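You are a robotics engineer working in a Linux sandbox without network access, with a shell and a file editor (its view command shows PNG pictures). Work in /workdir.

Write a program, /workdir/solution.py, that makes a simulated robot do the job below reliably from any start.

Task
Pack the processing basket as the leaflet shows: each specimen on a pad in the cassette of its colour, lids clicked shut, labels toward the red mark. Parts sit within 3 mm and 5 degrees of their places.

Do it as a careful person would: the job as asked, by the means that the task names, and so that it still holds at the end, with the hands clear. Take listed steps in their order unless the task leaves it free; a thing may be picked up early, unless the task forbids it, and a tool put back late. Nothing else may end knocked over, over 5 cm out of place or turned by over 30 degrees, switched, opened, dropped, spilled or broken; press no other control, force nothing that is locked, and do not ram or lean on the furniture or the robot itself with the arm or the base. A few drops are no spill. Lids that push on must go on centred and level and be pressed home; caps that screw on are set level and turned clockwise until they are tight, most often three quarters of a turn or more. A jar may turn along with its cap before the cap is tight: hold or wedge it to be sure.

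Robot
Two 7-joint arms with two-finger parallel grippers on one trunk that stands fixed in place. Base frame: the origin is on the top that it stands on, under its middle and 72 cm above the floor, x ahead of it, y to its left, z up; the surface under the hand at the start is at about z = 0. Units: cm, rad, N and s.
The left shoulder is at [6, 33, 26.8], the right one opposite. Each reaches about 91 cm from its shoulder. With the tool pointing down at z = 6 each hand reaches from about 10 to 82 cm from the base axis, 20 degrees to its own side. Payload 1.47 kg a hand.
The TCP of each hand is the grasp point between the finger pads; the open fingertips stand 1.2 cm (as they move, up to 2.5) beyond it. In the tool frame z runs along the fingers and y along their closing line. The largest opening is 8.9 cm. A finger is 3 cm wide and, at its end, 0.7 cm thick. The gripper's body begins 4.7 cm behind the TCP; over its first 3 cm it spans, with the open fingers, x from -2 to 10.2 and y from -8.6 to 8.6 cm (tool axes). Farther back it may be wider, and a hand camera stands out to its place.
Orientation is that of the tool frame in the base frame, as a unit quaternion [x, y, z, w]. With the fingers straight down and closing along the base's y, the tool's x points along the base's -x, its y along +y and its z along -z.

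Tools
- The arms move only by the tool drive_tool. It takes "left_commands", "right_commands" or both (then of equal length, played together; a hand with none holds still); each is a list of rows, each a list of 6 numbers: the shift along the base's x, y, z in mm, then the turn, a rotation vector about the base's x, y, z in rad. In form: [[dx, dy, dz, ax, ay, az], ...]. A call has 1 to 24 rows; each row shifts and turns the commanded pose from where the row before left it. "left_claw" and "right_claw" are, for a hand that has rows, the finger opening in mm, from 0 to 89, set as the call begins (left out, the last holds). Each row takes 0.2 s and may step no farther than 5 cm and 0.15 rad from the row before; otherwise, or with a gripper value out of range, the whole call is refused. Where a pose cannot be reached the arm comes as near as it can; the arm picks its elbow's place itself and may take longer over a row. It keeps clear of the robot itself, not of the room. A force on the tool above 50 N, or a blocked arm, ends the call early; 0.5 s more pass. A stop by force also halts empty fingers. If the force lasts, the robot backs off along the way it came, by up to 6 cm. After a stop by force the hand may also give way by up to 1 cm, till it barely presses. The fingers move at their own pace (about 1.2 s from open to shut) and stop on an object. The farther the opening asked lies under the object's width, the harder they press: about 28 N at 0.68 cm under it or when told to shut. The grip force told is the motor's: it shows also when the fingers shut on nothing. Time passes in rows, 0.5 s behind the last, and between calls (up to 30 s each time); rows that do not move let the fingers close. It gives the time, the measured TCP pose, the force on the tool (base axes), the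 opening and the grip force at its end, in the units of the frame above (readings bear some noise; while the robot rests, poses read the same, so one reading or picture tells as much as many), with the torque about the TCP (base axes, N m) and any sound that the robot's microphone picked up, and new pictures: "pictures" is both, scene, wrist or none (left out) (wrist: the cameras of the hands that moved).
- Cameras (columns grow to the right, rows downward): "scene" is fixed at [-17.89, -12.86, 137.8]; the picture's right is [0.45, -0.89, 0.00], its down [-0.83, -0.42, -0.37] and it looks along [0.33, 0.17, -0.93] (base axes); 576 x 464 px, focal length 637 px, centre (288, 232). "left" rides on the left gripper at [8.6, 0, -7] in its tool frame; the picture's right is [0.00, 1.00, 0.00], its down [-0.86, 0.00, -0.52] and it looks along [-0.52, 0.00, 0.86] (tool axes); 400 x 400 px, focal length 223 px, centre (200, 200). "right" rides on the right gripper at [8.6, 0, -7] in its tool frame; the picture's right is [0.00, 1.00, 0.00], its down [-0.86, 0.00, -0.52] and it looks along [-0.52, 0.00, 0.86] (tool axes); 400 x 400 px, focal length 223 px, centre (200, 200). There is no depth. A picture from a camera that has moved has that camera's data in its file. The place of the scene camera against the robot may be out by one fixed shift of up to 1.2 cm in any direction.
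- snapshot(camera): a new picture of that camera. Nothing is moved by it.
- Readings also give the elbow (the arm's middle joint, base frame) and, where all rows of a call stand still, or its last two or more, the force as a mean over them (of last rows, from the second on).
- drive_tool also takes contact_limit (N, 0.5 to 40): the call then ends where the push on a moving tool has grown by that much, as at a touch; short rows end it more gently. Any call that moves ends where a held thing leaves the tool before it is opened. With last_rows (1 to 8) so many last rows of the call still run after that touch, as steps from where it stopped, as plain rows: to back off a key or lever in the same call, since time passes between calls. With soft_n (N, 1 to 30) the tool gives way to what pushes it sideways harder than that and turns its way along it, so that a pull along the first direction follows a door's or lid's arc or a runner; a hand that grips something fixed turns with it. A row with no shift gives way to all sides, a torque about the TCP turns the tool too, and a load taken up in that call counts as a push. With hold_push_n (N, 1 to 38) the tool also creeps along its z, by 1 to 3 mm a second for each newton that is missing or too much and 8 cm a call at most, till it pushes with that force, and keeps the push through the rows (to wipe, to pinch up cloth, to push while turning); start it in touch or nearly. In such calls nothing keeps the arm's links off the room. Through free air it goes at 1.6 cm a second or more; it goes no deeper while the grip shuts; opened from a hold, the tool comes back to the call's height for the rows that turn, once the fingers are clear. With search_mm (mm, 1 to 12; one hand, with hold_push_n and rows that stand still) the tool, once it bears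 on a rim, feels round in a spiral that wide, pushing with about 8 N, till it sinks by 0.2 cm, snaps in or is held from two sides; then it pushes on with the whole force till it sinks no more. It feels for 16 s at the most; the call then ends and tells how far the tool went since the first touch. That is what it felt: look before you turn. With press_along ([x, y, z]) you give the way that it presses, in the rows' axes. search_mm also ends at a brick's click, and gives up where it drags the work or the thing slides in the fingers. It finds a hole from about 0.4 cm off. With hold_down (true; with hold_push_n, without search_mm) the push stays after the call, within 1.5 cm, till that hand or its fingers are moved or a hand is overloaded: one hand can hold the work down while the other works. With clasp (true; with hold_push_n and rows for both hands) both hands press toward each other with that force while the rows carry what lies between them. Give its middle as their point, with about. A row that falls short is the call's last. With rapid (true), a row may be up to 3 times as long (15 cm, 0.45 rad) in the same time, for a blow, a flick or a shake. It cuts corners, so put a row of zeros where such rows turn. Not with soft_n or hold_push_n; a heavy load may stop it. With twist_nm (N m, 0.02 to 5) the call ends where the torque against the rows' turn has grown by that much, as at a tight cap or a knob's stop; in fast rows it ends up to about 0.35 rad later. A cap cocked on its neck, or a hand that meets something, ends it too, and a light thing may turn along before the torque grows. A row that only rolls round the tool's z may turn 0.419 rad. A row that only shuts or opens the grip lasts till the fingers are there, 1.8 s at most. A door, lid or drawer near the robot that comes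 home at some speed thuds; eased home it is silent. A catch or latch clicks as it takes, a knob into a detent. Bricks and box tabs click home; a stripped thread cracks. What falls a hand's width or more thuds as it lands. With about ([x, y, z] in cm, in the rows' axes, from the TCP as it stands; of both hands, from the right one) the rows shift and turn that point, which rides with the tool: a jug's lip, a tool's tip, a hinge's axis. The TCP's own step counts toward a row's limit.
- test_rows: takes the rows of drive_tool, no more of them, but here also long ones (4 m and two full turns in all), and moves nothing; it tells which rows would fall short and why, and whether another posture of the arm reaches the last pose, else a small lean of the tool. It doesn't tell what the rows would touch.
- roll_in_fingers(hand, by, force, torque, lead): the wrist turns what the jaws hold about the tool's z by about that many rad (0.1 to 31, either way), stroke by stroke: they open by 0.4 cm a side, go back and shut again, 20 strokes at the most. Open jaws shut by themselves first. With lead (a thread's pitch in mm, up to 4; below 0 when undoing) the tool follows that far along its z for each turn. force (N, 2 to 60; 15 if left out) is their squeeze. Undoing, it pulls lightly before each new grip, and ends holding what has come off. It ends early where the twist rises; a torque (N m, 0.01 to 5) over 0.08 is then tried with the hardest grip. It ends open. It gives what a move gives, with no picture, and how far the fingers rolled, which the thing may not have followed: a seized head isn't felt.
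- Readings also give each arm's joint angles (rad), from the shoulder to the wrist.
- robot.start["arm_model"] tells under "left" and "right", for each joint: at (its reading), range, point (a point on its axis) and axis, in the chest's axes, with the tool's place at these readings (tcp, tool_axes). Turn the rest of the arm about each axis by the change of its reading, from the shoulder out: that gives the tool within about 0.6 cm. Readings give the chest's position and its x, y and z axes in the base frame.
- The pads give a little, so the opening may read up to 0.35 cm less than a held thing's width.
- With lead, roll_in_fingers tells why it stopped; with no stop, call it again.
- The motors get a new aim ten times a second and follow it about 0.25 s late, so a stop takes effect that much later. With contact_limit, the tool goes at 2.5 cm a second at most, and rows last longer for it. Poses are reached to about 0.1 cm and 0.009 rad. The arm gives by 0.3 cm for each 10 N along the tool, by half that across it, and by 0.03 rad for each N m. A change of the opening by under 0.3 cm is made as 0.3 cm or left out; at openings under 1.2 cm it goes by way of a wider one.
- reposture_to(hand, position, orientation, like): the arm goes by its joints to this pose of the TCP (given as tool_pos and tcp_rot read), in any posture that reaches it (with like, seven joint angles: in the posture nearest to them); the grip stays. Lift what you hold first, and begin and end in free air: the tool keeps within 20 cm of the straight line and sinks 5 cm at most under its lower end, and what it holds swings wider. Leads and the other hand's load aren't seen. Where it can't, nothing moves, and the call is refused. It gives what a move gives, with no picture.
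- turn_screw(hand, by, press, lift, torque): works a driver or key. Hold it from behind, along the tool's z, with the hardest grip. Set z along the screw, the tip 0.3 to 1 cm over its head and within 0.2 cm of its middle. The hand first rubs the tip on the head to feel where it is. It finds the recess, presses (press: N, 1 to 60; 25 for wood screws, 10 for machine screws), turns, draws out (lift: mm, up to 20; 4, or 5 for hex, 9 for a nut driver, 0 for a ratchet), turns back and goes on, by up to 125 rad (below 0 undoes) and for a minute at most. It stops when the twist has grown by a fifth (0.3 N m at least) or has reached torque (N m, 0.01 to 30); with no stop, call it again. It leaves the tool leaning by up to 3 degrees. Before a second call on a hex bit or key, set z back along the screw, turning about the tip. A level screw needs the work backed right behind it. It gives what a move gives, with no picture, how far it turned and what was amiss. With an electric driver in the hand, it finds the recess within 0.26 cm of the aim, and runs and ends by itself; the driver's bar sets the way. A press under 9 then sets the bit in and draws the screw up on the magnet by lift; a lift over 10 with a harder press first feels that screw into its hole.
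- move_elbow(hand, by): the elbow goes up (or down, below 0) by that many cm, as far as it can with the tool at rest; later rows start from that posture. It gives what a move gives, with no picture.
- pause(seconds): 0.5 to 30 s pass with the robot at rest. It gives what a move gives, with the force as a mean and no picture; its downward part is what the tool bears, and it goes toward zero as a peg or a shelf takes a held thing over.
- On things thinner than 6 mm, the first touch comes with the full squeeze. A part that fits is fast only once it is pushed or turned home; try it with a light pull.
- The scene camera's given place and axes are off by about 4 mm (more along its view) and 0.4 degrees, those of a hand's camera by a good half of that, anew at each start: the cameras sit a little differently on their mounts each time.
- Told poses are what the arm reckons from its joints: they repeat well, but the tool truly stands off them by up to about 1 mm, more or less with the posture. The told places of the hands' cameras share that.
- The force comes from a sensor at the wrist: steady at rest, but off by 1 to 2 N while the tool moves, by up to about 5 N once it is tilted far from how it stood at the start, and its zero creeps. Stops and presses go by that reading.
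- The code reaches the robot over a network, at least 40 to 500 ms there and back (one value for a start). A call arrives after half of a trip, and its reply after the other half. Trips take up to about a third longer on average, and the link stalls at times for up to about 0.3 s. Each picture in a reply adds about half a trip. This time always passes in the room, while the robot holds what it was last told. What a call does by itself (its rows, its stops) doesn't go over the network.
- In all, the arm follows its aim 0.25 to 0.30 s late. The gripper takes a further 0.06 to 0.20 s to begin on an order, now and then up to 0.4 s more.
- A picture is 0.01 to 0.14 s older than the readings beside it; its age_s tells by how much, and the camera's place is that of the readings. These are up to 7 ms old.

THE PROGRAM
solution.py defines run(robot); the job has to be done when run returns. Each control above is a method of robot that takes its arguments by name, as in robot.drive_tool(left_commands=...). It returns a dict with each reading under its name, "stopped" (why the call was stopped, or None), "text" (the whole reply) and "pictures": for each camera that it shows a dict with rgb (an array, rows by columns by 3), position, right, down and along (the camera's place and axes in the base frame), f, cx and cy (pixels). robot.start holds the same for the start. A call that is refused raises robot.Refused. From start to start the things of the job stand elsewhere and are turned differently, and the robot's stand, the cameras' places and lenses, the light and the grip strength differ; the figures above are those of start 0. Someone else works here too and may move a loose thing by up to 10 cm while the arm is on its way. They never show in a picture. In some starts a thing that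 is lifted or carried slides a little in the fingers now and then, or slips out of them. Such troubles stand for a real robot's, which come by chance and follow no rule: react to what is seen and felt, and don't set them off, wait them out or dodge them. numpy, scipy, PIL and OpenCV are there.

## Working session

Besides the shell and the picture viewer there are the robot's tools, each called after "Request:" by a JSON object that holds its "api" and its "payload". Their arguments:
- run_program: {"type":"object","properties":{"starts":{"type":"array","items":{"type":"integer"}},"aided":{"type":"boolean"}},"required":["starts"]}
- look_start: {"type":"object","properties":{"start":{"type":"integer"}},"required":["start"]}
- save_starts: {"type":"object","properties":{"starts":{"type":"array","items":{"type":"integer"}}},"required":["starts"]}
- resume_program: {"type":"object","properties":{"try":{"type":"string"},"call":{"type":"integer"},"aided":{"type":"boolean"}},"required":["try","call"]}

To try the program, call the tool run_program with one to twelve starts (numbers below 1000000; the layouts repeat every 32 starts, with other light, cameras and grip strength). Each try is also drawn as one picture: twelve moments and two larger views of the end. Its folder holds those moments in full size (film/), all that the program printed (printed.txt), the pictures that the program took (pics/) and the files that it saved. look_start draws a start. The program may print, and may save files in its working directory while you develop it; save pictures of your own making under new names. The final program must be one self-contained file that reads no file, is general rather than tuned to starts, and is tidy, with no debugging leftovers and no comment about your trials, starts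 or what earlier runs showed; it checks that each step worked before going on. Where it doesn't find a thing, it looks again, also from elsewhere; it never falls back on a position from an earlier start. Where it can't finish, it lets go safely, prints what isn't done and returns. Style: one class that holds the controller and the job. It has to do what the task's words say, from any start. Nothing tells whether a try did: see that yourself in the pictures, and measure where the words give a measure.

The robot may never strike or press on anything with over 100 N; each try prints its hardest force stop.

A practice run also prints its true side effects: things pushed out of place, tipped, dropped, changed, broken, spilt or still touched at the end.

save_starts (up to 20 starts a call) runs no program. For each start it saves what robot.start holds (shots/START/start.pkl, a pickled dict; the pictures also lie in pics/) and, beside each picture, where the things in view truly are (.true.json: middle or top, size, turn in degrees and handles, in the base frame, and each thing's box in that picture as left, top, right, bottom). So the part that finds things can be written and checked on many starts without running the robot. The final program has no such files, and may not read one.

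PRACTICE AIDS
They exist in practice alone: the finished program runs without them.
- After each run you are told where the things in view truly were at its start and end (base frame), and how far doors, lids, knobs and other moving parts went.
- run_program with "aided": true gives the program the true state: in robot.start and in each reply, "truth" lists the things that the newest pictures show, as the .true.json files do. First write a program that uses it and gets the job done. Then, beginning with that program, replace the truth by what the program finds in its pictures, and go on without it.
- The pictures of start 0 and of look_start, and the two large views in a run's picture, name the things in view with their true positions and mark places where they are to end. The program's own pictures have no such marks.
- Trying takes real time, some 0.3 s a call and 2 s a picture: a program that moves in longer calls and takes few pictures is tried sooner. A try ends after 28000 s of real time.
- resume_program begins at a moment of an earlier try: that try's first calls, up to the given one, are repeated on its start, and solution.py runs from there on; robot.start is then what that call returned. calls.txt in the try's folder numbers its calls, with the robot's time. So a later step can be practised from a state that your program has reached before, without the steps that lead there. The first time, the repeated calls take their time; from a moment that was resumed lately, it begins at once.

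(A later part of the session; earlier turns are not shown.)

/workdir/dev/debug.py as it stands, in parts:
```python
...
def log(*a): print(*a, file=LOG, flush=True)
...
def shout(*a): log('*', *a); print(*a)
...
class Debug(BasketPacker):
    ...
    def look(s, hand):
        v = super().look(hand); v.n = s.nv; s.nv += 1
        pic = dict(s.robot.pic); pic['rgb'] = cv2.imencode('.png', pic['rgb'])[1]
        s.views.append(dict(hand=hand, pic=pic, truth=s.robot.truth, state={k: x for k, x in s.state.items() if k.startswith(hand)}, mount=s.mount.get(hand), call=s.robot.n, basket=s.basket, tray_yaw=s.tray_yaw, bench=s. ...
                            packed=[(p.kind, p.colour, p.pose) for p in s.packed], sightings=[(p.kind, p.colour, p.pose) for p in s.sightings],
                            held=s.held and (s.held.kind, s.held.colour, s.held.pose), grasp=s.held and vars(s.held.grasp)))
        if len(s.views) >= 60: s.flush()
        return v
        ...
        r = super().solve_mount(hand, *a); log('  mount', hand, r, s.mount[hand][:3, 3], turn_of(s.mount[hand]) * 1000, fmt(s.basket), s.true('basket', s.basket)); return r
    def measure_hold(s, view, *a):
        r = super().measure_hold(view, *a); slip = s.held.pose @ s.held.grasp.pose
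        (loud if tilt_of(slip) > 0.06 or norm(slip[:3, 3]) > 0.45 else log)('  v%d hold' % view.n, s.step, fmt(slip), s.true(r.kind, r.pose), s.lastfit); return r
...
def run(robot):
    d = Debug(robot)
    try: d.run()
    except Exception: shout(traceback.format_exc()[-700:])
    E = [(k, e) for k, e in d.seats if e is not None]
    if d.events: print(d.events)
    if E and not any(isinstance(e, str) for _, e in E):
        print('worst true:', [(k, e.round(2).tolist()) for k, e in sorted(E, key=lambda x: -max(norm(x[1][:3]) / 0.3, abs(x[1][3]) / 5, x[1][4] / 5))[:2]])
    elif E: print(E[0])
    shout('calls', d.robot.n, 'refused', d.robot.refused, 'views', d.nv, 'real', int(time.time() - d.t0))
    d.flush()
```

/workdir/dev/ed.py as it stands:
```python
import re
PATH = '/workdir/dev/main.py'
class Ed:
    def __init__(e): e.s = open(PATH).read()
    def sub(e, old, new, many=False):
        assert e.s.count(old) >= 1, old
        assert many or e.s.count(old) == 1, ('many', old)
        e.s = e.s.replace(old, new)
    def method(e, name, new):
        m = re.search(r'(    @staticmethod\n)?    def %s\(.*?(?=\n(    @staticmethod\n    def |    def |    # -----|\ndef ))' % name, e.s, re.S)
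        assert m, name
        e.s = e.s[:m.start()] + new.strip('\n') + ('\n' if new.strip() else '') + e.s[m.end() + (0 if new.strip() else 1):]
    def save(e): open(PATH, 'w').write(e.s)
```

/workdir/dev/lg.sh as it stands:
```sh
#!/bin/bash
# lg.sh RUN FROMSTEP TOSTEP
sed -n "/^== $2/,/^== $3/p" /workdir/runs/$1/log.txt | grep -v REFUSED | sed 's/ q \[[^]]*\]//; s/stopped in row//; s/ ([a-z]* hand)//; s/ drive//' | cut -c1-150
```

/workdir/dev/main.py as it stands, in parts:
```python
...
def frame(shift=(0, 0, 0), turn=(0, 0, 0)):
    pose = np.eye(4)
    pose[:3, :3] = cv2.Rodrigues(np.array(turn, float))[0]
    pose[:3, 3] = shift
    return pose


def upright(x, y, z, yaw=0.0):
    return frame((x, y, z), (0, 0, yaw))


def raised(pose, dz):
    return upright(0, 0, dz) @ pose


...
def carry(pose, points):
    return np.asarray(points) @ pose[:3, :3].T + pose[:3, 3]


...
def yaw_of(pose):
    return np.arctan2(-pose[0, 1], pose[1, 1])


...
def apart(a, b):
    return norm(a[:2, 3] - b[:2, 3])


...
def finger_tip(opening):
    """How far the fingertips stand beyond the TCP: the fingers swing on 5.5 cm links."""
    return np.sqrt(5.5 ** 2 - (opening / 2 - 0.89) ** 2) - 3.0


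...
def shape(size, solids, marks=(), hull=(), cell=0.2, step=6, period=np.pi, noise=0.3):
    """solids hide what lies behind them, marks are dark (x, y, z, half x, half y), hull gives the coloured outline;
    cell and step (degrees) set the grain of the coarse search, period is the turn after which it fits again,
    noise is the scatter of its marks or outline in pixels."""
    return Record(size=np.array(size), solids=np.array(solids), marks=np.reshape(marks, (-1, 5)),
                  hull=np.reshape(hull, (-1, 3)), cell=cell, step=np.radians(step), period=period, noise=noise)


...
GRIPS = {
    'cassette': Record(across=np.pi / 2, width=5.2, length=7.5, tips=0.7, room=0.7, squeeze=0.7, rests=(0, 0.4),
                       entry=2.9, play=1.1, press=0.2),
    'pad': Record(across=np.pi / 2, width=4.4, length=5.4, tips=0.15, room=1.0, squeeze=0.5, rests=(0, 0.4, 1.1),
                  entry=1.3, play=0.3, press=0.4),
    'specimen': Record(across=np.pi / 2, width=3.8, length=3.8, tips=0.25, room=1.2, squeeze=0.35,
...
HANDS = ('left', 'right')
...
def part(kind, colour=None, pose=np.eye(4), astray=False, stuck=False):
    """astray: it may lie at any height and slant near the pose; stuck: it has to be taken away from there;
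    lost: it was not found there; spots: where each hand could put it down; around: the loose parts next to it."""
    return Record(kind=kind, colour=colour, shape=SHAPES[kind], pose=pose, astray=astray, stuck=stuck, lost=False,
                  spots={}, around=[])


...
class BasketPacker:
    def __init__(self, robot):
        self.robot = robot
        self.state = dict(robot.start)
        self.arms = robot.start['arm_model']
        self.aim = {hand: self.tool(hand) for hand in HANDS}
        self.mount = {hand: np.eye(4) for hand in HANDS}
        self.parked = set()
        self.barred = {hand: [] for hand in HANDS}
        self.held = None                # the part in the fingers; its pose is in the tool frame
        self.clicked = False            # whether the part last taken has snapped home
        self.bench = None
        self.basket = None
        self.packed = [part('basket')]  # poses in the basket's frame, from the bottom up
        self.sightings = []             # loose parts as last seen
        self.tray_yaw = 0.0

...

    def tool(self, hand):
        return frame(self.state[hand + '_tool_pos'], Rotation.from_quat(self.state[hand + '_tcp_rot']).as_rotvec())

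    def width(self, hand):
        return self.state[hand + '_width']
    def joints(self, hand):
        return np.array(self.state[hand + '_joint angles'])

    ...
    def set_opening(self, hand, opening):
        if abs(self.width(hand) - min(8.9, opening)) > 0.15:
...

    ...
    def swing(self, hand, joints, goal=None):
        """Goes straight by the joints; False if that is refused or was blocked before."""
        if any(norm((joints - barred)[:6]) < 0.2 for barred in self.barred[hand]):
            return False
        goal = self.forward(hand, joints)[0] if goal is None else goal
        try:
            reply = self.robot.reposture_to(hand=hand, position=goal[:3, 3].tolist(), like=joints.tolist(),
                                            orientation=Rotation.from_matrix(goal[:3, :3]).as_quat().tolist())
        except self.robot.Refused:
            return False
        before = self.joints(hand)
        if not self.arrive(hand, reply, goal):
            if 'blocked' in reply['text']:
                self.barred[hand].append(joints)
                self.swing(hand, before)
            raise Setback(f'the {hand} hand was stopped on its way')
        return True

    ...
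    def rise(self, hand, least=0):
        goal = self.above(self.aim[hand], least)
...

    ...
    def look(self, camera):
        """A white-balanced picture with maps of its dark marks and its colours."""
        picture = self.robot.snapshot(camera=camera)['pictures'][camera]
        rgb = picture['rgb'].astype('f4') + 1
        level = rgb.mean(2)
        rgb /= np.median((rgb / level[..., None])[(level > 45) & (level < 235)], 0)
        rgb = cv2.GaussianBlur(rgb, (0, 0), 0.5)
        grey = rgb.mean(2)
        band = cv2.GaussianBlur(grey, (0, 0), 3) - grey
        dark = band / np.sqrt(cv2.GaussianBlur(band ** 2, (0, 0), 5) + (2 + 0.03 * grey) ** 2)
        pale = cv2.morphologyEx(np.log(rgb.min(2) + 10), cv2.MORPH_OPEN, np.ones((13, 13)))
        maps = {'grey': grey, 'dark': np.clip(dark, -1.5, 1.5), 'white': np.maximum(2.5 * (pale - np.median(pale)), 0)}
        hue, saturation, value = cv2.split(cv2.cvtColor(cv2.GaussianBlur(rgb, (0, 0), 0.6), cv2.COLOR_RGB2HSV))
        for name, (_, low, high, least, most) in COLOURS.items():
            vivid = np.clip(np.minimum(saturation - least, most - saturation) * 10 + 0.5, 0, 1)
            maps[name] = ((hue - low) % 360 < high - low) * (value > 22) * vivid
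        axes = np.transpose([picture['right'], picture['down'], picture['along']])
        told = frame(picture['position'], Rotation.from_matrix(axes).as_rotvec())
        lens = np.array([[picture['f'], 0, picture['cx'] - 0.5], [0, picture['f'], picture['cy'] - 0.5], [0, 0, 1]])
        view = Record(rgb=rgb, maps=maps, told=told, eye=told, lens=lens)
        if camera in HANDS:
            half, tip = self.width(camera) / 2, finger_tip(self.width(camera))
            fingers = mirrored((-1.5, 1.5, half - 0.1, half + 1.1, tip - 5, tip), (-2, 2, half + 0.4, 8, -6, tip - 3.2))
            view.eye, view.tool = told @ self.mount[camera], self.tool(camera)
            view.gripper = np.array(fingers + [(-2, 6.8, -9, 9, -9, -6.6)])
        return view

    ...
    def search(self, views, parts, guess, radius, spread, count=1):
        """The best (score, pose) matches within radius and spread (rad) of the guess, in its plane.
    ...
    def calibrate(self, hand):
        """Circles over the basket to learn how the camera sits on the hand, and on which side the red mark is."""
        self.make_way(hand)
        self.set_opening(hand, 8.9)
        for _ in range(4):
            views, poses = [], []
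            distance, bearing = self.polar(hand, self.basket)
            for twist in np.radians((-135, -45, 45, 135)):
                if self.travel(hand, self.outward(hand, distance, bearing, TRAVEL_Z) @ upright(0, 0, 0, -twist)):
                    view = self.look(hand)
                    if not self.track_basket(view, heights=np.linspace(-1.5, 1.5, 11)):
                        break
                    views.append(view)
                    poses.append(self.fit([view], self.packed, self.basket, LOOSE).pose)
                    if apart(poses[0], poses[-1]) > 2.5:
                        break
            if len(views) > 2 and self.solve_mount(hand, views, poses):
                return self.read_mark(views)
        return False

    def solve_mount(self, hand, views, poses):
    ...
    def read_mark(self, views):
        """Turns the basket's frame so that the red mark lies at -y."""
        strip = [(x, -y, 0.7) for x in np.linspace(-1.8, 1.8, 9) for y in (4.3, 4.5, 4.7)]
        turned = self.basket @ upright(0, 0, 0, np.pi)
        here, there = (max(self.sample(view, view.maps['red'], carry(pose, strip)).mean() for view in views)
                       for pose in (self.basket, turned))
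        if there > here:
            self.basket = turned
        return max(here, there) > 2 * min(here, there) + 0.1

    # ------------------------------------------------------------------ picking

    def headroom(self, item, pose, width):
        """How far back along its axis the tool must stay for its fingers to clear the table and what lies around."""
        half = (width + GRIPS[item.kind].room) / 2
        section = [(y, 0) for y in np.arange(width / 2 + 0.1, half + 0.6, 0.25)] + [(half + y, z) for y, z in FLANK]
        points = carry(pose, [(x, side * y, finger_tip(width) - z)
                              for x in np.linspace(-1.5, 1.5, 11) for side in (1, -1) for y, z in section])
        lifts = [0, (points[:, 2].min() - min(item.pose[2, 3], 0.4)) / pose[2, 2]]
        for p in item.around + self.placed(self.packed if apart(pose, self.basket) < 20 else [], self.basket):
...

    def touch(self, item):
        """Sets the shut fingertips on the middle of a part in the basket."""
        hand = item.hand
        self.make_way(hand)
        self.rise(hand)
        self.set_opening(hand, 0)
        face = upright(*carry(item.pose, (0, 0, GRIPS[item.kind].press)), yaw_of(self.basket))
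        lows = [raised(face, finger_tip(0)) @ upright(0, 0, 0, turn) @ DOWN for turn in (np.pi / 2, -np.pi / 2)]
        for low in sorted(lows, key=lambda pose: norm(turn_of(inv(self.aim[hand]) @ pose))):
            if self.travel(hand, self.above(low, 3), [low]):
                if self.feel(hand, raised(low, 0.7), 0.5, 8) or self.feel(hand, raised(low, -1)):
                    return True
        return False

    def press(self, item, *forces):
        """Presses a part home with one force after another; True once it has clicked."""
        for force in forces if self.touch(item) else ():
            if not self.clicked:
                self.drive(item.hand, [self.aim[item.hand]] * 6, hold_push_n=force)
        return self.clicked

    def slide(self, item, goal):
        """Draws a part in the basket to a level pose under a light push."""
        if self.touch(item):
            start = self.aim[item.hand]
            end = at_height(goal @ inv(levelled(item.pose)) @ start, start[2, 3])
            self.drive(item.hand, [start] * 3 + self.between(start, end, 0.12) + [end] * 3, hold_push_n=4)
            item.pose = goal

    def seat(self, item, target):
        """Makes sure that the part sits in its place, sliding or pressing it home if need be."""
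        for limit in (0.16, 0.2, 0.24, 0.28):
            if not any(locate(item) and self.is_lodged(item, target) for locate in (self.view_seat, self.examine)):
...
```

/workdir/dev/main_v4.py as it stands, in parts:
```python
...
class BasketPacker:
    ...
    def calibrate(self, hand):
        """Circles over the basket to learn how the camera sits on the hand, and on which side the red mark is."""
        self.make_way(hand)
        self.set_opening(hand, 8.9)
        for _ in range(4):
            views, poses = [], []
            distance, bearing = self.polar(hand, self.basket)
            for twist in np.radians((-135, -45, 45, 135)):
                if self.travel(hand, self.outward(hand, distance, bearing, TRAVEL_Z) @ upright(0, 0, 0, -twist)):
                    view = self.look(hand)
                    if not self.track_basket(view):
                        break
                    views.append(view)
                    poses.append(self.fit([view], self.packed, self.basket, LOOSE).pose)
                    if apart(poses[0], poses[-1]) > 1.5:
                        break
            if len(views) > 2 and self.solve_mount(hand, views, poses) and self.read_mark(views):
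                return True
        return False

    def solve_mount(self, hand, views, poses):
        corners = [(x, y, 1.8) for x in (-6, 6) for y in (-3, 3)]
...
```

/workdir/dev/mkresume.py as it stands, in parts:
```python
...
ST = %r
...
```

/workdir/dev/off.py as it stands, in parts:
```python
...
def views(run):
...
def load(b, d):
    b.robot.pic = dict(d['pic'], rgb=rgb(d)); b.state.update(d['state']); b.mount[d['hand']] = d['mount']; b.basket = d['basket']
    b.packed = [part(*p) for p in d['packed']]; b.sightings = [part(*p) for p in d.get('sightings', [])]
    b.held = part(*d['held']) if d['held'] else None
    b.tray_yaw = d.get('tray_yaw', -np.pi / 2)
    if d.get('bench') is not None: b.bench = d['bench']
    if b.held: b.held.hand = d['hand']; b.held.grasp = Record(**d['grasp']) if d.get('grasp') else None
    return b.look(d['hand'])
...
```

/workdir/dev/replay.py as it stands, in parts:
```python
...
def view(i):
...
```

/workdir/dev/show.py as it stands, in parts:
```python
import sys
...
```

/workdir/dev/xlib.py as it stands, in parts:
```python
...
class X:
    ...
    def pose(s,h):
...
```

```bash
cd /workdir; cat > dev/t10.py <<'EOF'
import re,glob,numpy as np
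np.set_printoptions(precision=2,suppress=True,linewidth=200)
R=[]
for f in sorted(glob.glob('runs/02[6-9]*/log.txt')+glob.glob('runs/03*/log.txt')):
    t=open(f).read(); m=re.search(r'mount right True \[(.*?)\].*err \[(.*?)\] yaw (\S+)',t)
    g=[float(x.split()[-1]) for x in re.findall(r'lower \d+:pad True \d+ \[(.*?)\]',t)]
    if m and g: R.append((np.median(g),f[5:-8],np.array(g),np.array(m[1].split(),float),np.array(m[2].split(),float),m[3],t.count('close_on failed'),t.count('passed its limit')))
R.sort(key=lambda r:r[0])
for r in R[:12]+R[-6:]: print(*r[1:])
print(len(R),np.percentile([r[0] for r in R],[5,25,50,75,95]))
EOF
python3 dev/t10.py; dev/lg.sh 034_start129 7:lid 8:lid | head -24
```

```text
034_start129 [-0.25 -0.18 -0.24 -0.17] [ 0.1   0.31 -0.92] [-0.13 -0.17 -0.05] 0.6 38 3
031_start121 [-0.11 -0.06 -0.09 -0.08] [-0.02 -0.35 -0.12] [-0.05 -0.04 -0.05] -0.1 2 0
030_start121 [-0.12 -0.08 -0.07 -0.08] [-0.02 -0.37 -0.12] [-0.04  0.02 -0.05] 0.5 2 0
029_start61 [-0.06 -0.01 -0.07 -0.04] [-0.07 -0.16 -0.45] [ 0.01 -0.04 -0.05] -0.7 0 0
033_start138 [-0.07 -0.05 -0.05 -0.03] [ 0.08 -0.17  0.2 ] [-0.06 -0.05 -0.05] -0.1 1 0
031_start131 [-0.06 -0.02 -0.11  0.04] [0.02 0.11 0.24] [-0.02 -0.07 -0.05] 0.4 2 0
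027_start78 [-0.01  0.03 -0.03 -0.03] [-0.02 -0.26 -0.14] [-0.    0.04 -0.05] 0.4 0 0
033_start143 [-0.08  0.07 -0.03  0.  ] [-0.1  -0.56 -0.3 ] [-0.03  0.01 -0.05] 0.1 0 0
028_start47 [-0.03 -0.    0.02 -0.02] [0.12 0.03 0.23] [ 0.02 -0.01 -0.05] -0.3 4 0
028_start48 [-0.02  0.03 -0.04  0.  ] [ 0.02 -0.3  -0.11] [-0.01  0.02 -0.05] 0.6 1 0
034_start158 [-0.01 -0.01] [-0.08 -0.07 -0.32] [ 0.05  0.03 -0.05] -0.1 1 0
027_start83 [-0.02  0.02  0.01 -0.04] [-0.19  0.08  0.6 ] [ 0.08 -0.04 -0.05] -0.4 0 0
034_start149 [0.04 0.05 0.09 0.08] [-0.17 -0.09 -0.48] [ 0.06 -0.01 -0.05] -0.3 1 0
027_start90 [0.08 0.05 0.12 0.08] [ 0.1  -0.07 -0.39] [-0.01 -0.   -0.05] 0.6 0 0
028_start54 [0.09 0.12 0.08 0.04] [ 0.07 -0.17  0.12] [ 0.03  0.04 -0.05] -0.1 0 0
034_start151 [0.06 0.11 0.03 0.13] [-0.18 -0.19  0.29] [ 0.02  0.1  -0.05] -0.4 4 0
027_start70 [0.07 0.14 0.05 0.11] [ 0.1  -0.13 -0.05] [ 0.03  0.06 -0.05] 0.5 0 0
029_start52 [0.08 0.1  0.06 0.1 ] [ 0.01 -0.14  0.04] [-0.03  0.03 -0.05] 0.3 0 0
80 [-0.05  0.01  0.02  0.04  0.08]
== 7:lid None #264 t=370.2 real=798
  v58 detect lid None 30 ['[43.40 -21.66 1.10 y-83.5 t0.0]', '[44.31 -29.61 1.10 y-83.5 t0.0]', '[42.50 -13.81 1.10 y-83.5 t0.0]', '[45.23 -37.66 1.10
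  #267 right t 375.7 [44.6, -25.34, 27.96] F [0.3, 0.0, 0.3] w 6.14 0.0   
  hover #269 7:lid right (0, 0) cost 0.0 [43.40 -21.66 13.00 y-173.5 t0.0] [ 0.2 -0.1  0.1  2.5  0.   0.8  0.2] 7s
  v59 inspect 7:lid True [43.43 -21.59 1.10 y-83.3 t0.0] err [ 0.73 -7.99  0.  ] yaw 0.7 tilt 0 (60/60)
  v60 both [43.47 -21.56 1.20 y-83.3 t0.6] err [ 0.77 -7.96  0.1 ] yaw 0.7 tilt 0 (120/120)
  #275 right t 385.3 [43.51, -21.69, 3.7] F [-0.8, -1.6, 4.3] w 4.55 2.6   
  #276 right t 386.9 [43.5, -21.69, 3.72] F [0.2, -0.4, 0.2] w 6.14 0.1   
*   close_on failed #276 7:lid (120/120)
  hover #279 7:lid right (0, 0) cost 0.0 [43.47 -21.56 13.00 y-173.3 t0.0] [ 0.2 -0.1  0.1  2.5  0.   0.8  0.2] 5s
  v61 inspect 7:lid True [43.38 -21.35 1.10 y-84.6 t0.0] err [ 0.68 -7.75  0.  ] yaw -0.6 tilt 0 (60/60)
  v62 both [43.40 -21.31 1.13 y-84.6 t0.3] err [ 0.7  -7.71  0.03] yaw -0.6 tilt 0 (120/120)
  #286 right t 399.7 [43.42, -21.25, 3.45] F [0.4, 0.3, 0.1] w 4.48 0.0   
  #287 right t 400.9 [43.41, -21.28, 3.44] F [0.4, 0.3, 0.2] w 6.22 0.1   
*   close_on failed #287 7:lid (120/120)
  #290 right t 408.6 [46.14, -20.59, 24.0] F [-0.1, -0.2, 0.3] w 8.88 0.1   
*   v63 spots 7:lid right 8 ['[40.15 -2.85 0.00 y-38.5 t0.0]'] 13s
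  #292 right t 410.0 [46.14, -20.59, 24.0] F [0.1, -0.3, 0.2] w 7.22 0.2   
*   hover #294 7:lid right (1, 0) cost 4.5 [43.40 -21.31 13.00 y-84.6 t0.0] [ 0.3 -0.1 -0.   2.5 -0.   0.8 -1.4] 23s
  v64 inspect 7:lid True [43.41 -20.97 1.10 y-84.7 t0.0] err [ 0.71 -7.37  0.  ] yaw -0.7 tilt 0 (60/60)
  v65 both [43.43 -21.02 0.91 y-84.5 t1.3] err [ 0.73 -7.41 -0.19] yaw -0.5 tilt 0 (119/120)
  #300 right t 421.3 [43.38, -21.04, 3.24] F [0.2, -0.2, 0.4] w 6.22 27.5   
  #306 right t 432.3 [40.2, -2.81, 2.14] F [-0.2, 0.3, 0.4] w 6.22 27.7   8: TOUCH 
  #307 right t 433.3 [40.21, -2.81, 2.14] F [0.0, -0.4, 0.6] w 6.22 27.1   2: TOUCH 
```

```bash
cd /workdir/dev; cat mkresume.py; cat > e31.py <<'EOF'
from ed import Ed
e=Ed()
e.sub('''        self.aim = {hand: self.tool(hand) for hand in HANDS}
''','''        self.excess = dict.fromkeys(HANDS, 0.0)  # how far each hand truly stands over its told height
        self.aim = {hand: self.tool(hand) for hand in HANDS}
''')
e.method('tool','''    def tool(self, hand):
        told = frame(self.state[hand + '_tool_pos'], Rotation.from_quat(self.state[hand + '_tcp_rot']).as_rotvec())
        return raised(told, self.excess[hand])
''')
e.sub('''        try:
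            reply = self.robot.reposture_to(hand=hand, position=goal[:3, 3].tolist(), like=joints.tolist(),
''','''        position = goal[:3, 3] - (0, 0, self.excess[hand])
        try:
            reply = self.robot.reposture_to(hand=hand, position=position.tolist(), like=joints.tolist(),
''')
e.sub('''        told = frame(picture['position'], Rotation.from_matrix(axes).as_rotvec())
''','''        told = raised(frame(picture['position'], Rotation.from_matrix(axes).as_rotvec()), self.excess.get(camera, 0))
''')
e.sub('''            if len(views) > 2 and self.solve_mount(hand, views, poses):
                return self.read_mark(views)
        return False
''','''            if len(views) > 2 and self.solve_mount(hand, views, poses) and self.read_mark(views):
                self.gauge(hand, views[0])
                return True
        return False
''')
e.sub('''    # ------------------------------------------------------------------ picking
''','''    def gauge(self, hand, view):
        """Touches the basket's floor to learn the hand's true height; its camera stays where the view shows it."""
        touched = self.touch(hand, carry(self.basket, (5.5, 0, 1.8)))
        excess = 1.8 + finger_tip(0) - self.tool(hand)[2, 3]
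        if touched and abs(excess) < 0.6:
            self.excess[hand] += excess
            self.aim[hand], self.mount[hand] = self.tool(hand), inv(raised(view.told, excess)) @ view.eye
        self.rise(hand)
        self.set_opening(hand, 8.9)

    # ------------------------------------------------------------------ picking
''')
e.sub('''    def touch(self, item):
        """Sets the shut fingertips on the middle of a part in the basket."""
        hand = item.hand
''','''    def touch(self, hand, spot):
        """Sets the shut fingertips on a spot in the basket."""
''')
e.sub('''        face = upright(*carry(item.pose, (0, 0, GRIPS[item.kind].press)), yaw_of(self.basket))
''','''        face = upright(*spot, yaw_of(self.basket))
''')
e.sub('''        for force in forces if self.touch(item) else ():
''','''        for force in forces if self.touch(item.hand, carry(item.pose, (0, 0, GRIPS[item.kind].press))) else ():
''')
e.sub('''        """Draws a part in the basket to a level pose under a light push."""
        if self.touch(item):
''','''        """Draws a part in the basket to a level pose under a light push.
        One that leans on a wall is drawn by its upper edge, or its lower edge would bind."""
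        spot = carry(item.pose, (0, 0, GRIPS[item.kind].press))
        if (goal - item.pose)[:2, 3] @ item.pose[:2, 2] > 0.12 * apart(goal, item.pose):
            uphill = -(inv(self.basket) @ item.pose)[:2, 2]
            reach = abs(inv(self.basket) @ item.pose)[:2, :2] @ item.shape.size[:2] / 2 - (0.7, 1.5)
            shift = self.basket[:2, :2] @ (reach * uphill / abs(uphill).max())
            spot += (*shift, -shift @ item.pose[:2, 2] + 0.3)
        if self.touch(item.hand, spot):
''')
e.save()
EOF
python3 e31.py; python3 lint.py
```

```text
# mkresume.py RUN VIEW NSTEPS [x y z]  -> writes solution.py that goes on from the state of that view; xyz: astray part
import sys, pickle, base64
sys.path.insert(0, '/workdir/dev')
from off import *
run, i, n = sys.argv[1], int(sys.argv[2]), int(sys.argv[3])
V = views(run); d = V[i]
L = lambda ps: [(k, c, p.tolist()) for k, c, p in ps]
st = dict(mount={h: [v for v in V if v['hand'] == h][-1]['mount'].tolist() for h in HANDS}, basket=d['basket'].tolist(), bench=d['bench'].tolist(),
          tray_yaw=float(d['tray_yaw']), packed=L(d['packed']), sightings=L(d['sightings']), astray=[float(x) for x in sys.argv[4:7]], n=n)
open('/workdir/solution.py', 'w').write(open('/workdir/dev/main.py').read() + open('/workdir/dev/debug.py').read() + '''
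ST = %r
class Resumed(Debug):
    def find_bench(s):
        s.mount = {h: np.array(m) for h, m in ST['mount'].items()}; s.basket = np.array(ST['basket']); s.bench = np.array(ST['bench']); s.tray_yaw = ST['tray_yaw']
        s.packed, s.sightings = ([part(k, c, np.array(p)) for k, c, p in ST[key]] for key in ('packed', 'sightings'))
        s.first = len(s.packed); s.k = 0
        if ST['astray']: s.sightings.insert(0, part(*LEAFLET[s.first - 1][:2], upright(*ST['astray']), True))
    def find_basket(s): pass
    def install(s, *a):
        s.k += 1
        if s.k >= s.first + ST['n']: raise Setback('enough')
        if s.k >= s.first: super().install(*a)
Debug = Resumed
''' % st)
print('call', d['call'])
never called __init__
unknown attrs set()
unused top []
long lines [] lines 1538
```

```bash
cd /workdir/dev; cat > e32.py <<'EOF'
from ed import Ed
e=Ed()
e.sub('''            uphill = -(inv(self.basket) @ item.pose)[:2, 2]
            reach = abs(inv(self.basket) @ item.pose)[:2, :2] @ item.shape.size[:2] / 2 - (0.7, 1.5)
            shift = self.basket[:2, :2] @ (reach * uphill / abs(uphill).max())
            spot += (*shift, -shift @ item.pose[:2, 2] + 0.3)
''','''            axes = (inv(self.basket) @ item.pose)[:2, :3]
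            reach = abs(axes[:, :2]) @ item.shape.size[:2] / 2 - (0.7, 1.5)  # less the half size of the fingertips
            spot += self.basket[:3, :3] @ (*(-reach * axes[:, 2] / abs(axes[:, 2]).max()), 0.7)
''')
e.save()
EOF
python3 e32.py
python3 - <<'EOF'
s=open('debug.py').read()
s=s.replace("    def measure_hold(s, view, *a):","    def gauge(s, hand, v):\n        super().gauge(hand, v); log('  gauge', hand, round(s.excess[hand], 3), s.mount[hand][:3, 3])\n    def measure_hold(s, view, *a):")
s=s.replace("mount=s.mount.get(hand),","mount=s.mount.get(hand), excess=dict(s.excess),")
s=s.replace("shout('calls', d.robot.n,","shout(np.array(list(d.excess.values())), 'calls', d.robot.n,")
open('debug.py','w').write(s)
s=open('off.py').read()
s=s.replace("    b.packed = [part(*p)","    b.excess = d.get('excess', dict.fromkeys(HANDS, 0.0))\n    b.packed = [part(*p)")
open('off.py','w').write(s)
s=open('mkresume.py').read()
s=s.replace("st = dict(","st = dict(excess={h: float(x) for h, x in d.get('excess', dict.fromkeys(HANDS, 0)).items()}, ").replace("        s.first = len","        s.excess = ST['excess']; s.aim = {h: s.tool(h) for h in HANDS}\n        s.first = len")
open('mkresume.py','w').write(s)
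EOF
cd ..; python3 dev/mkresume.py 034_start148 26 1 35.18 7.17 7.57
```

```text
call 104
```

Request:
{"api": "resume_program", "payload": {"try": "034_start148", "call": 101, "aided": true}}

```text
start 148: the program ran to its end; ended at 623 s after 182 calls; force stops 0; side effects: none; picture: runs/035_start148/film.png
truly, at the start (base frame, cm): processing basket middle [31.5, 5.2, 3.9], turned -143.0 degrees; upper tier middle [46.0, 30.2, 1.7], turned -90.0 degrees; large cassette middle [35.7, 44.7, 1.3], turned -90.0 degrees; biopsy pad middle [24.4, -15.8, 1.3], turned -90.0 degrees; inked specimen middle [32.1, -31.8, 1.3], turned -90.0 degrees; large cassette middle [25.3, 25.3, 1.3], turned -90.0 degrees; biopsy pad middle [24.4, -23.8, 1.3], turned -90.0 degrees; inked specimen middle [32.2, -15.8, 1.3], turned -90.0 degrees; large cassette middle [25.4, 44.3, 1.3], turned -90.0 degrees; biopsy pad middle [24.3, -31.8, 1.3], turned -90.0 degrees; inked specimen middle [32.1, -39.8, 1.3], turned -90.0 degrees; large cassette middle [26.3, 33.6, 1.3], turned 1.0 degrees; biopsy pad middle [24.3, -39.8, 1.3], turned -90.0 degrees; inked specimen middle [32.2, -23.8, 1.3], turned -90.0 degrees; basket cover middle [35.7, 30.2, 1.8], turned -90.0 degrees; cassette lid middle [40.5, -15.9, 1.4], turned -90.0 degrees
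truly, at the end (base frame, cm): processing basket middle [31.5, 5.2, 3.9], turned -143.0 degrees; upper tier middle [46.0, 30.2, 1.7], turned -90.0 degrees; large cassette middle [34.7, 7.7, 2.7], turned -143.0 degrees; biopsy pad middle [34.5, 6.9, 3.0], turned -143.0 degrees; inked specimen middle [32.1, -31.8, 1.3], turned -90.0 degrees; large cassette middle [28.3, 2.7, 2.7], turned -143.0 degrees; biopsy pad middle [24.4, -23.8, 1.3], turned -90.0 degrees; inked specimen middle [32.2, -15.8, 1.3], turned -90.0 degrees; large cassette middle [25.4, 44.3, 1.3], turned -90.0 degrees; biopsy pad middle [24.3, -31.8, 1.3], turned -90.0 degrees; inked specimen middle [32.1, -39.8, 1.3], turned -90.0 degrees; large cassette middle [26.3, 33.6, 1.3], turned 1.0 degrees; biopsy pad middle [24.3, -39.8, 1.3], turned -90.0 degrees; inked specimen middle [32.2, -23.8, 1.3], turned -90.0 degrees; basket cover middle [35.7, 30.2, 1.8], turned -90.0 degrees; cassette lid middle [40.5, -15.9, 1.4], turned -90.0 degrees
Stopped, as the pad does not sit in its place. Not packed: teal pad, teal pad, yellow specimen, green specimen, lid, lid, tier, blue cassette, orange cassette, teal pad, teal pad, blue specimen, orange specimen, lid, lid, cover
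['3:pad does not sit']
[0. 0.] calls 182 refused 0 views 34 real 899
```

```bash
cd /workdir; dev/lg.sh 035_start148 3:pad 4:pad | grep -v "basket True" | head -50; python3 dev/show.py 035_start148 /tmp/o.png 3 1.6 2 3 6
```

```text
== 3:pad teal #0 t=165.5 real=0
*   v1 examine 3:pad [35.18 7.17 7.57 y-0.0 t0.0] -> [34.59 6.73 2.91 y-141.8 t21.9]  err [-0.05 -0.02  0.09] yaw -0.8 tilt 20 15s
  v2 seat 3:pad True [0.69 0.03 0.77 y1.1 t22.2] err [-0.05 -0.02  0.04] yaw -0.8 tilt 20 (44/44)
*   slide #10 3:pad [0.69 0.03 0.77 y1.1 t22.2] [ 0.58 -0.    0.73  2.   20.  ]
  #11 left t 180.3 [38.98, 9.15, 19.47] F [0.5, -0.3, 0.1] w 0.0 21.1   
  #15 left t 192.6 [33.65, 5.95, 6.26] F [0.0, 0.4, 1.6] w 0.0 21.2   8: TOUCH 
  #16 left t 193.9 [33.66, 5.94, 6.26] F [-0.1, 0.0, 1.7] w 0.0 20.8   3: TOUCH 
  #17 left t 197.1 [34.16, 6.48, 5.94] F [-1.1, -0.2, 3.7] w 0.0 21.1   
*   v3 seat 3:pad False [-0.01 0.02 -0.01 y-0.1 t0.1] err [ 0.42  0.38 -0.72] yaw -0.9 tilt 20 (12/44)
*   v5 examine 3:pad [35.12 7.18 2.08 y-142.9 t0.1] -> [34.54 6.78 2.90 y-141.9 t21.8]  err [-0.1   0.03  0.08] yaw 0.1 tilt 20 16s
*   slide #25 3:pad [0.70 -0.01 0.81 y0.9 t21.8] [ 0.58 -0.    0.73  1.   20.  ]
  #29 left t 225.3 [33.61, 5.94, 6.26] F [0.2, 0.0, 1.1] w 0.0 21.2   9: TOUCH 
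  #30 left t 226.6 [33.62, 5.93, 6.26] F [0.2, -0.1, 1.5] w 0.0 20.6   3: TOUCH 
  #31 left t 229.8 [34.17, 6.38, 5.98] F [-0.8, 0.1, 3.5] w 0.0 21.4   
*   v6 seat 3:pad False [0.00 -0.01 -0.02 y0.0 t0.0] err [ 0.4   0.39 -0.71] yaw -0.8 tilt 20 (12/44)
*   v8 examine 3:pad [35.10 7.19 2.09 y-142.8 t0.1] -> [34.57 6.81 2.90 y-141.9 t21.0]  err [-0.08  0.06  0.09] yaw 0.1 tilt 20 16s
*   slide #39 3:pad [0.65 -0.03 0.79 y1.0 t21.0] [ 0.58 -0.    0.73  1.   20.  ]
  #43 left t 256.4 [33.66, 5.93, 6.25] F [0.5, -0.1, 1.7] w 0.0 21.3   9: TOUCH 
  #44 left t 257.7 [33.66, 5.94, 6.25] F [0.3, 0.1, 0.9] w 0.0 21.3   3: TOUCH 
  #45 left t 260.9 [34.17, 6.32, 5.96] F [-1.2, 0.5, 4.7] w 0.0 20.8   
*   v9 seat 3:pad False [-0.03 0.00 0.01 y-0.0 t0.0] err [ 0.41  0.38 -0.69] yaw -0.9 tilt 20 (11/32)
*   v11 examine 3:pad [35.11 7.18 2.11 y-142.9 t0.0] -> [34.58 6.82 2.87 y-142.2 t21.1]  err [-0.07  0.06  0.06] yaw -0.2 tilt 20 18s
*   slide #53 3:pad [0.61 -0.02 0.76 y0.6 t21.1] [ 0.58 -0.    0.73  1.   20.  ]
  #57 left t 289.0 [33.66, 5.97, 6.21] F [0.2, -0.1, 0.8] w 0.0 21.4   9: TOUCH 
  #58 left t 290.3 [33.67, 5.95, 6.21] F [0.1, 0.2, 0.9] w 0.0 21.2   3: TOUCH 
  #59 left t 293.4 [34.17, 6.32, 5.98] F [-0.1, 0.3, 2.6] w 0.0 21.2   
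* SETBACK #59 v12 3:pad the pad does not sit in its place
*   v13 examine 3:pad [35.08 7.17 2.11 y-142.8 t0.0] -> [34.60 6.82 2.91 y-142.2 t21.1]  err [-0.05  0.07  0.1 ] yaw -0.2 tilt 20 20s
*   hover FAILED #64 3:pad [34.60 6.82 2.91 y-142.2 t21.1] 0s
*   slide #64 3:pad [0.01 0.60 0.00 y-0.0 t21.1] [ 0.58 -0.    0.73  1.   20.  ]
  #68 left t 318.1 [34.73, 6.89, 5.72] F [0.6, 0.0, 0.9] w 0.0 21.8   8: TOUCH 
  #69 left t 319.4 [34.74, 6.88, 5.72] F [0.4, 0.2, 1.1] w 0.0 21.4   3: TOUCH 
  #70 left t 322.5 [34.5, 7.27, 5.65] F [1.0, -0.4, 4.3] w 0.0 21.0   
*   make_room #70 3:pad True
*   v15 examine 3:pad [34.23 7.30 2.91 y-142.2 t0.0] -> [34.51 6.88 2.90 y-142.6 t21.6]  err [-0.03  0.03  0.08] yaw 0.4 tilt 20 22s
*   hover FAILED #75 3:pad [34.51 6.88 2.90 y-142.6 t21.6] 0s
*   slide #75 3:pad [0.00 0.50 0.00 y0.0 t21.6] [ 0.6  -0.14  0.73  0.   20.  ]
  #79 left t 347.0 [34.65, 6.96, 5.72] F [0.1, -0.1, 0.9] w 0.0 21.4   7: TOUCH 
  #80 left t 348.4 [34.66, 6.94, 5.71] F [0.4, 0.0, 1.1] w 0.0 20.9   3: TOUCH 
  #81 left t 351.3 [34.47, 7.27, 5.65] F [1.5, -1.3, 4.1] w 0.0 21.1   
*   make_room #81 3:pad True
*   v17 examine 3:pad [34.21 7.28 2.90 y-142.6 t0.0] -> [34.52 6.89 2.83 y-142.6 t21.2]  err [-0.02  0.04  0.01] yaw 0.4 tilt 20 23s
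*   hover FAILED #86 3:pad [34.52 6.89 2.83 y-142.6 t21.2] 0s
*   slide #86 3:pad [0.00 0.50 0.00 y0.0 t21.2] [ 0.6  -0.14  0.73  0.   20.  ]
  #90 left t 375.5 [34.67, 6.95, 5.69] F [0.7, 0.1, 1.2] w 0.0 21.2   6: TOUCH 
  #91 left t 376.9 [34.68, 6.93, 5.69] F [0.7, 0.3, 1.5] w 0.0 20.9   3: TOUCH 
  #92 left t 379.8 [34.48, 7.33, 5.64] F [2.5, -1.7, 3.3] w 0.0 21.1   
*   make_room #92 3:pad True
*   v19 examine 3:pad [34.22 7.29 2.83 y-142.6 t0.0] -> [34.51 6.87 2.83 y-142.7 t21.3]  err [-0.03  0.01  0.01] yaw 0.3 tilt 20 20s
*   hover FAILED #97 3:pad [34.51 6.87 2.83 y-142.7 t21.3] 0s
```

View /tmp/o.png

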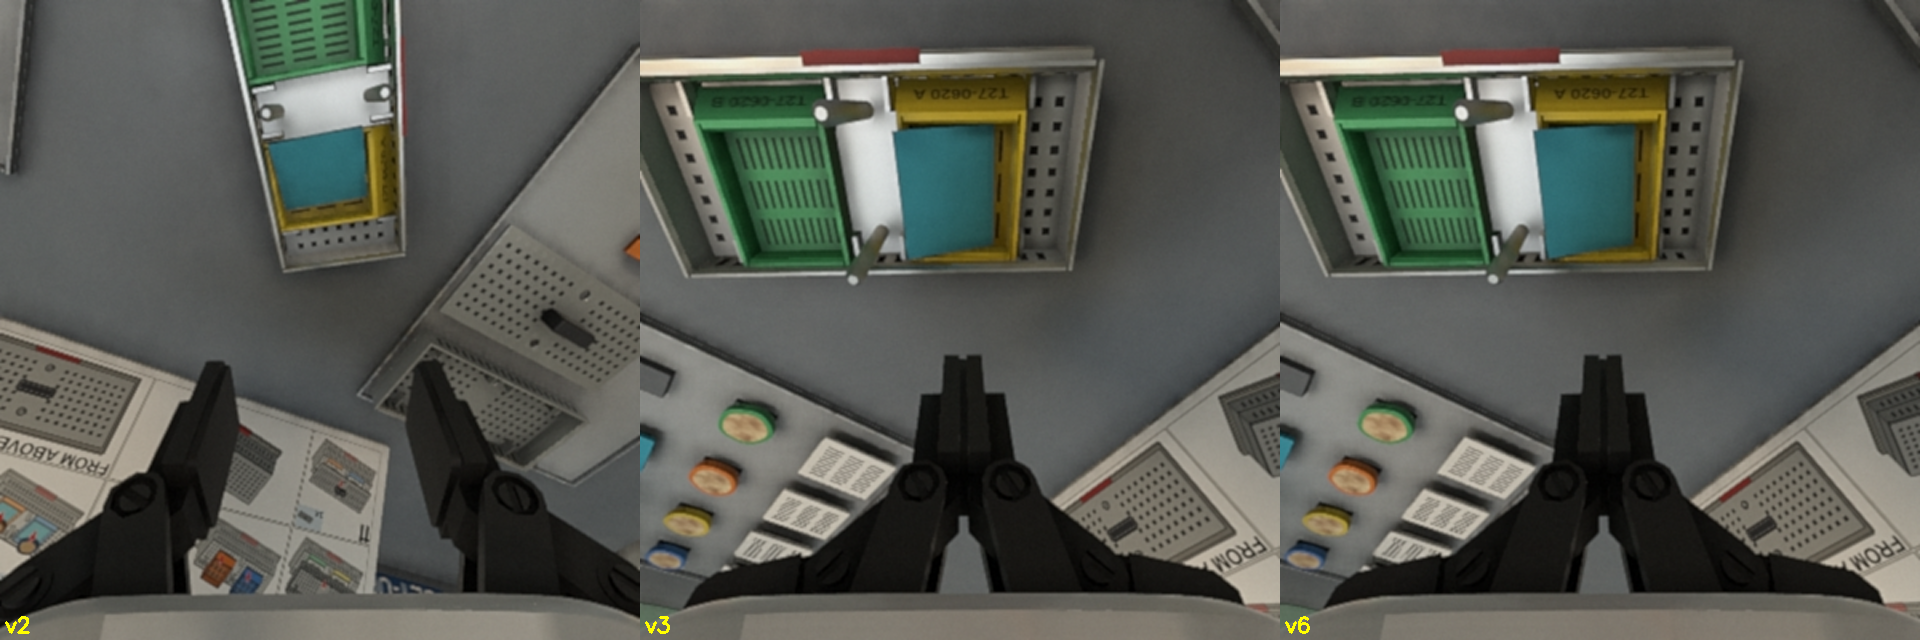

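```bash
cd /workdir; grep -A6 -B1 "slide #608\|slide #623" runs/029_start60/log.txt | cut -c1-150; grep -B2 -A8 "slide #5 " runs/032_start124/log.txt | cut -c1-150; grep -h "slide #" runs/0[23]*/log.txt | grep specimen | cut -c1-120 | head -30
```

```text
  v111 seat 12:pad True [-0.02 -1.30 0.79 y-1.2 t19.6] err [ 0.04 -0.02 -0.1 ] yaw -0.1 tilt 18 (44/44)
*   slide #608 12:pad [-0.02 -1.30 0.79 y-1.2 t19.6] [ 0.01 -1.12  0.93 -1.   18.  ]
  #609 drive right t 962.8 [26.02, -0.85, 19.51] F [0.0, -0.6, -0.2] w 0.0 22.0 q [ 1.1 -0.3 -0.1  2.4 -0.   1.  -1. ]   
  #613 drive right t 968.7 [24.25, 3.32, 8.81] F [0.5, -0.6, 0.6] w 0.0 22.1 q [ 1.2  0.  -0.1  2.5 -0.   0.7 -2. ]  stopped in row 3 (right hand): TO
  #614 drive right t 969.8 [24.26, 3.32, 8.81] F [0.5, -0.7, 0.8] w 0.0 22.4 q [ 1.2  0.  -0.1  2.5 -0.   0.7 -2. ]  stopped in row 3 (right hand): TO
  #615 drive right t 973.8 [25.58, 3.26, 8.33] F [-0.6, -0.8, 3.5] w 0.0 22.3 q [ 1.1  0.1 -0.1  2.4  0.   0.6 -2.1]   
  v112 basket True [24.68 -0.86 0.08 y-91.1 t0.0] err [ 0.18 -0.06  0.03] yaw -0.1 tilt 0 (89/89)
*   v112 seat 12:pad False [-0.01 -0.01 -0.02 y-0.1 t0.0] err [ 1.27  0.04 -0.87] yaw 1.1 tilt 19 (7/30)
--
*   v114 examine 12:pad [25.37 3.24 4.63 y-90.9 t0.1] -> [24.11 3.25 5.50 y-92.7 t20.7]  err [ 0.08  0.05 -0.02] yaw -0.7 tilt 19 7s
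*   slide #623 12:pad [0.00 -1.27 0.84 y-1.9 t20.6] [ 0.11 -1.12  0.93 -1.   19.  ]
  #627 drive right t 985.3 [24.24, 3.29, 8.78] F [0.4, -0.2, 0.2] w 0.0 22.2 q [ 1.   0.   0.1  2.5 -0.   0.7 -2. ]  stopped in row 4 (right hand): TO
  #628 drive right t 986.4 [24.25, 3.29, 8.77] F [0.4, -0.4, 0.4] w 0.0 21.9 q [ 1.   0.   0.1  2.5 -0.   0.7 -2. ]  stopped in row 3 (right hand): TO
  #629 drive right t 990.5 [25.6, 3.25, 8.32] F [-0.6, -0.7, 3.2] w 0.0 21.8 q [ 1.   0.1  0.1  2.4  0.   0.6 -2.1]   
  v115 basket True [24.68 -0.85 0.06 y-91.1 t0.0] err [ 0.18 -0.05  0.01] yaw -0.1 tilt 0 (88/88)
*   v115 seat 12:pad False [0.01 0.00 0.02 y-0.0 t0.0] err [ 1.28  0.03 -0.85] yaw 1.2 tilt 19 (9/32)
  v117 both [25.14 3.35 2.13 y-90.4 t0.0] err [-0.16  0.15  0.03] yaw 0.6 tilt 180 (0/0)
*   v1 examine 3:pad [22.64 -7.42 12.30 y-0.0 t0.0] -> [23.18 -7.09 3.57 y-2.5 t0.0]  err [-0.02  0.01  0.07] yaw -0.5 tilt 0 8s
*   hover FAILED #5 3:pad [23.18 -7.09 3.57 y-2.5 t0.0] 0s
*   slide #5 3:pad [-1.23 -1.01 0.00 y0.0 t0.0] None
  #6 drive right t 171.3 [21.15, -11.59, 15.98] F [-0.1, 0.1, 0.0] w 0.0 20.2 q [ 1.  -0.7  0.   2.8  0.   1.  -1.4]   
  #10 drive right t 179.1 [23.24, -7.07, 6.3] F [0.0, 0.0, 1.3] w 0.0 21.7 q [ 1.  -0.2  0.   2.8  0.   0.5 -2.1]  stopped in row 9 (right hand): TOUC
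  #11 drive right t 180.5 [23.23, -7.1, 6.3] F [0.0, -0.4, 1.3] w 0.0 22.2 q [ 1.  -0.2  0.   2.8  0.   0.5 -2.1]  stopped in row 3 (right hand): TOUC
  #12 drive right t 185.3 [24.37, -6.11, 6.29] F [-1.1, -0.6, 3.5] w 0.0 22.5 q [ 1.  -0.1  0.   2.8  0.   0.5 -2.1]   
*   make_room #12 3:pad True
*   v3 examine 3:pad [24.45 -6.13 3.57 y-2.5 t0.0] -> [24.35 -6.13 3.53 y-2.5 t0.0]  err [0.05 0.07 0.03] yaw -0.5 tilt 0 10s
  #19 drive right t 196.7 [35.26, -2.89, 24.0] F [0.1, -0.1, 0.0] w 8.88 0.0 q [ 0.7 -0.2  0.1  2.2  0.   1.1 -0. ]   
*   v4 spots 3:pad right 7 ['[41.37 -4.98 0.00 y-91.0 t0.0]'] 13s
*   slide #654 15:specimen [0.06 0.16 0.00 y0.0 t0.0] [0.14 0.07 0.08 0.   0.  ]
*   slide #267 6:specimen [0.22 -0.01 0.00 y-0.0 t0.0] [ 0.15 -0.01 -0.02  0.    0.  ]
*   slide #267 6:specimen [0.24 -0.08 0.00 y-0.0 t0.0] [ 0.31 -0.16 -0.02  0.    0.  ]
*   slide #219 5:specimen [0.17 0.04 0.00 y0.0 t0.0] [ 0.15  0.01 -0.02  0.    0.  ]
*   slide #187 5:specimen [0.15 0.08 0.00 y0.0 t0.0] [ 0.17  0.11 -0.02  0.    0.  ]
*   slide #179 5:specimen [0.17 0.06 0.00 y-0.0 t0.0] [ 0.13  0.05 -0.02  0.    0.  ]
*   slide #208 6:specimen [0.24 -0.11 0.00 y-0.0 t0.0] [ 0.31 -0.16 -0.02  0.    0.  ]
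*   slide #187 5:specimen [0.06 0.17 0.00 y0.0 t0.0] [ 0.05  0.13 -0.02  0.    0.  ]
*   slide #557 15:specimen [-0.02 0.25 0.00 y0.0 t0.0] [ 0.1   0.06  0.08 -0.    0.  ]
*   slide #205 6:specimen [0.15 -0.08 0.00 y-0.0 t0.0] [ 0.13 -0.04 -0.02  0.    0.  ]
*   slide #656 15:specimen [-0.10 -0.15 0.00 y-0.0 t0.0] [-0.15 -0.23  0.08  0.    0.  ]
*   slide #185 5:specimen [-0.03 0.17 0.00 y0.0 t0.0] [-0.07  0.11 -0.02  0.    0.  ]
*   slide #534 15:specimen [-0.01 0.18 0.00 y0.0 t0.0] [-0.    0.08  0.08  0.    0.  ]
*   slide #162 5:specimen [-0.18 0.07 0.00 y-0.0 t0.0] [-0.14  0.03 -0.02  0.    0.  ]
*   slide #498 14:specimen [0.01 -0.25 0.00 y0.0 t0.0] [ 0.08 -0.4   0.08  0.    0.  ]
*   slide #540 15:specimen [0.11 -0.15 0.00 y-0.0 t0.0] [ 0.1  -0.02  0.08  0.    0.  ]
*   slide #466 14:specimen [-0.10 -0.27 0.00 y-0.0 t0.0] [-0.   -0.38  0.08  0.    0.  ]
*   slide #183 5:specimen [-0.06 0.17 0.00 y-0.0 t0.0] [-0.03  0.12 -0.02  0.    0.  ]
*   slide #548 14:specimen [-0.12 -0.15 0.00 y0.0 t0.0] [-0.18 -0.24  0.08  0.    0.  ]
*   slide #515 14:specimen [0.03 0.17 0.00 y-0.0 t0.0] [-0.04  0.19  0.08  0.    0.  ]
*   slide #554 15:specimen [0.07 0.19 0.00 y-0.0 t0.0] [0.05 0.22 0.08 0.   0.  ]
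*   slide #193 5:specimen [0.15 0.10 0.00 y-0.0 t0.0] [ 0.13  0.03 -0.02  0.    0.  ]
*   slide #525 14:specimen [0.10 0.14 0.00 y0.0 t0.0] [0.09 0.13 0.08 0.   0.  ]
*   slide #240 6:specimen [-0.15 0.12 0.00 y-0.0 t0.0] [-0.16  0.1  -0.02  0.    0.  ]
*   slide #511 14:specimen [0.15 -0.10 0.00 y-0.0 t0.0] [ 0.22 -0.21  0.08  0.    0.  ]
*   slide #314 6:specimen [-0.17 0.03 0.00 y0.0 t0.0] [-0.12 -0.   -0.02  0.    0.  ]
*   slide #548 14:specimen [0.07 0.15 0.00 y-0.0 t0.0] [0.03 0.23 0.08 0.   0.  ]
*   slide #556 14:specimen [-0.10 0.14 0.00 y-0.0 t0.0] [-0.07  0.2   0.08  0.    0.  ]
*   slide #488 15:specimen [0.12 -0.17 0.00 y0.0 t0.0] [ 0.08 -0.23  0.08  0.    0.  ]
*   slide #161 5:specimen [0.15 0.08 0.00 y-0.0 t0.0] [ 0.13  0.02 -0.02  0.    0.  ]
```

```bash
cd /workdir/dev; cat > e33.py <<'EOF'
from ed import Ed
e=Ed()
e.sub('''item.shape.size[:2] / 2 - (0.7, 1.5)  # less the half size of the fingertips
''','''item.shape.size[:2] / 2 - (0, 1.2)  # the fingertips are wide along y
''')
e.save()
EOF
python3 e33.py; cd ..; python3 dev/mkresume.py 034_start148 26 1 35.18 7.17 7.57
```

```text
call 104
```

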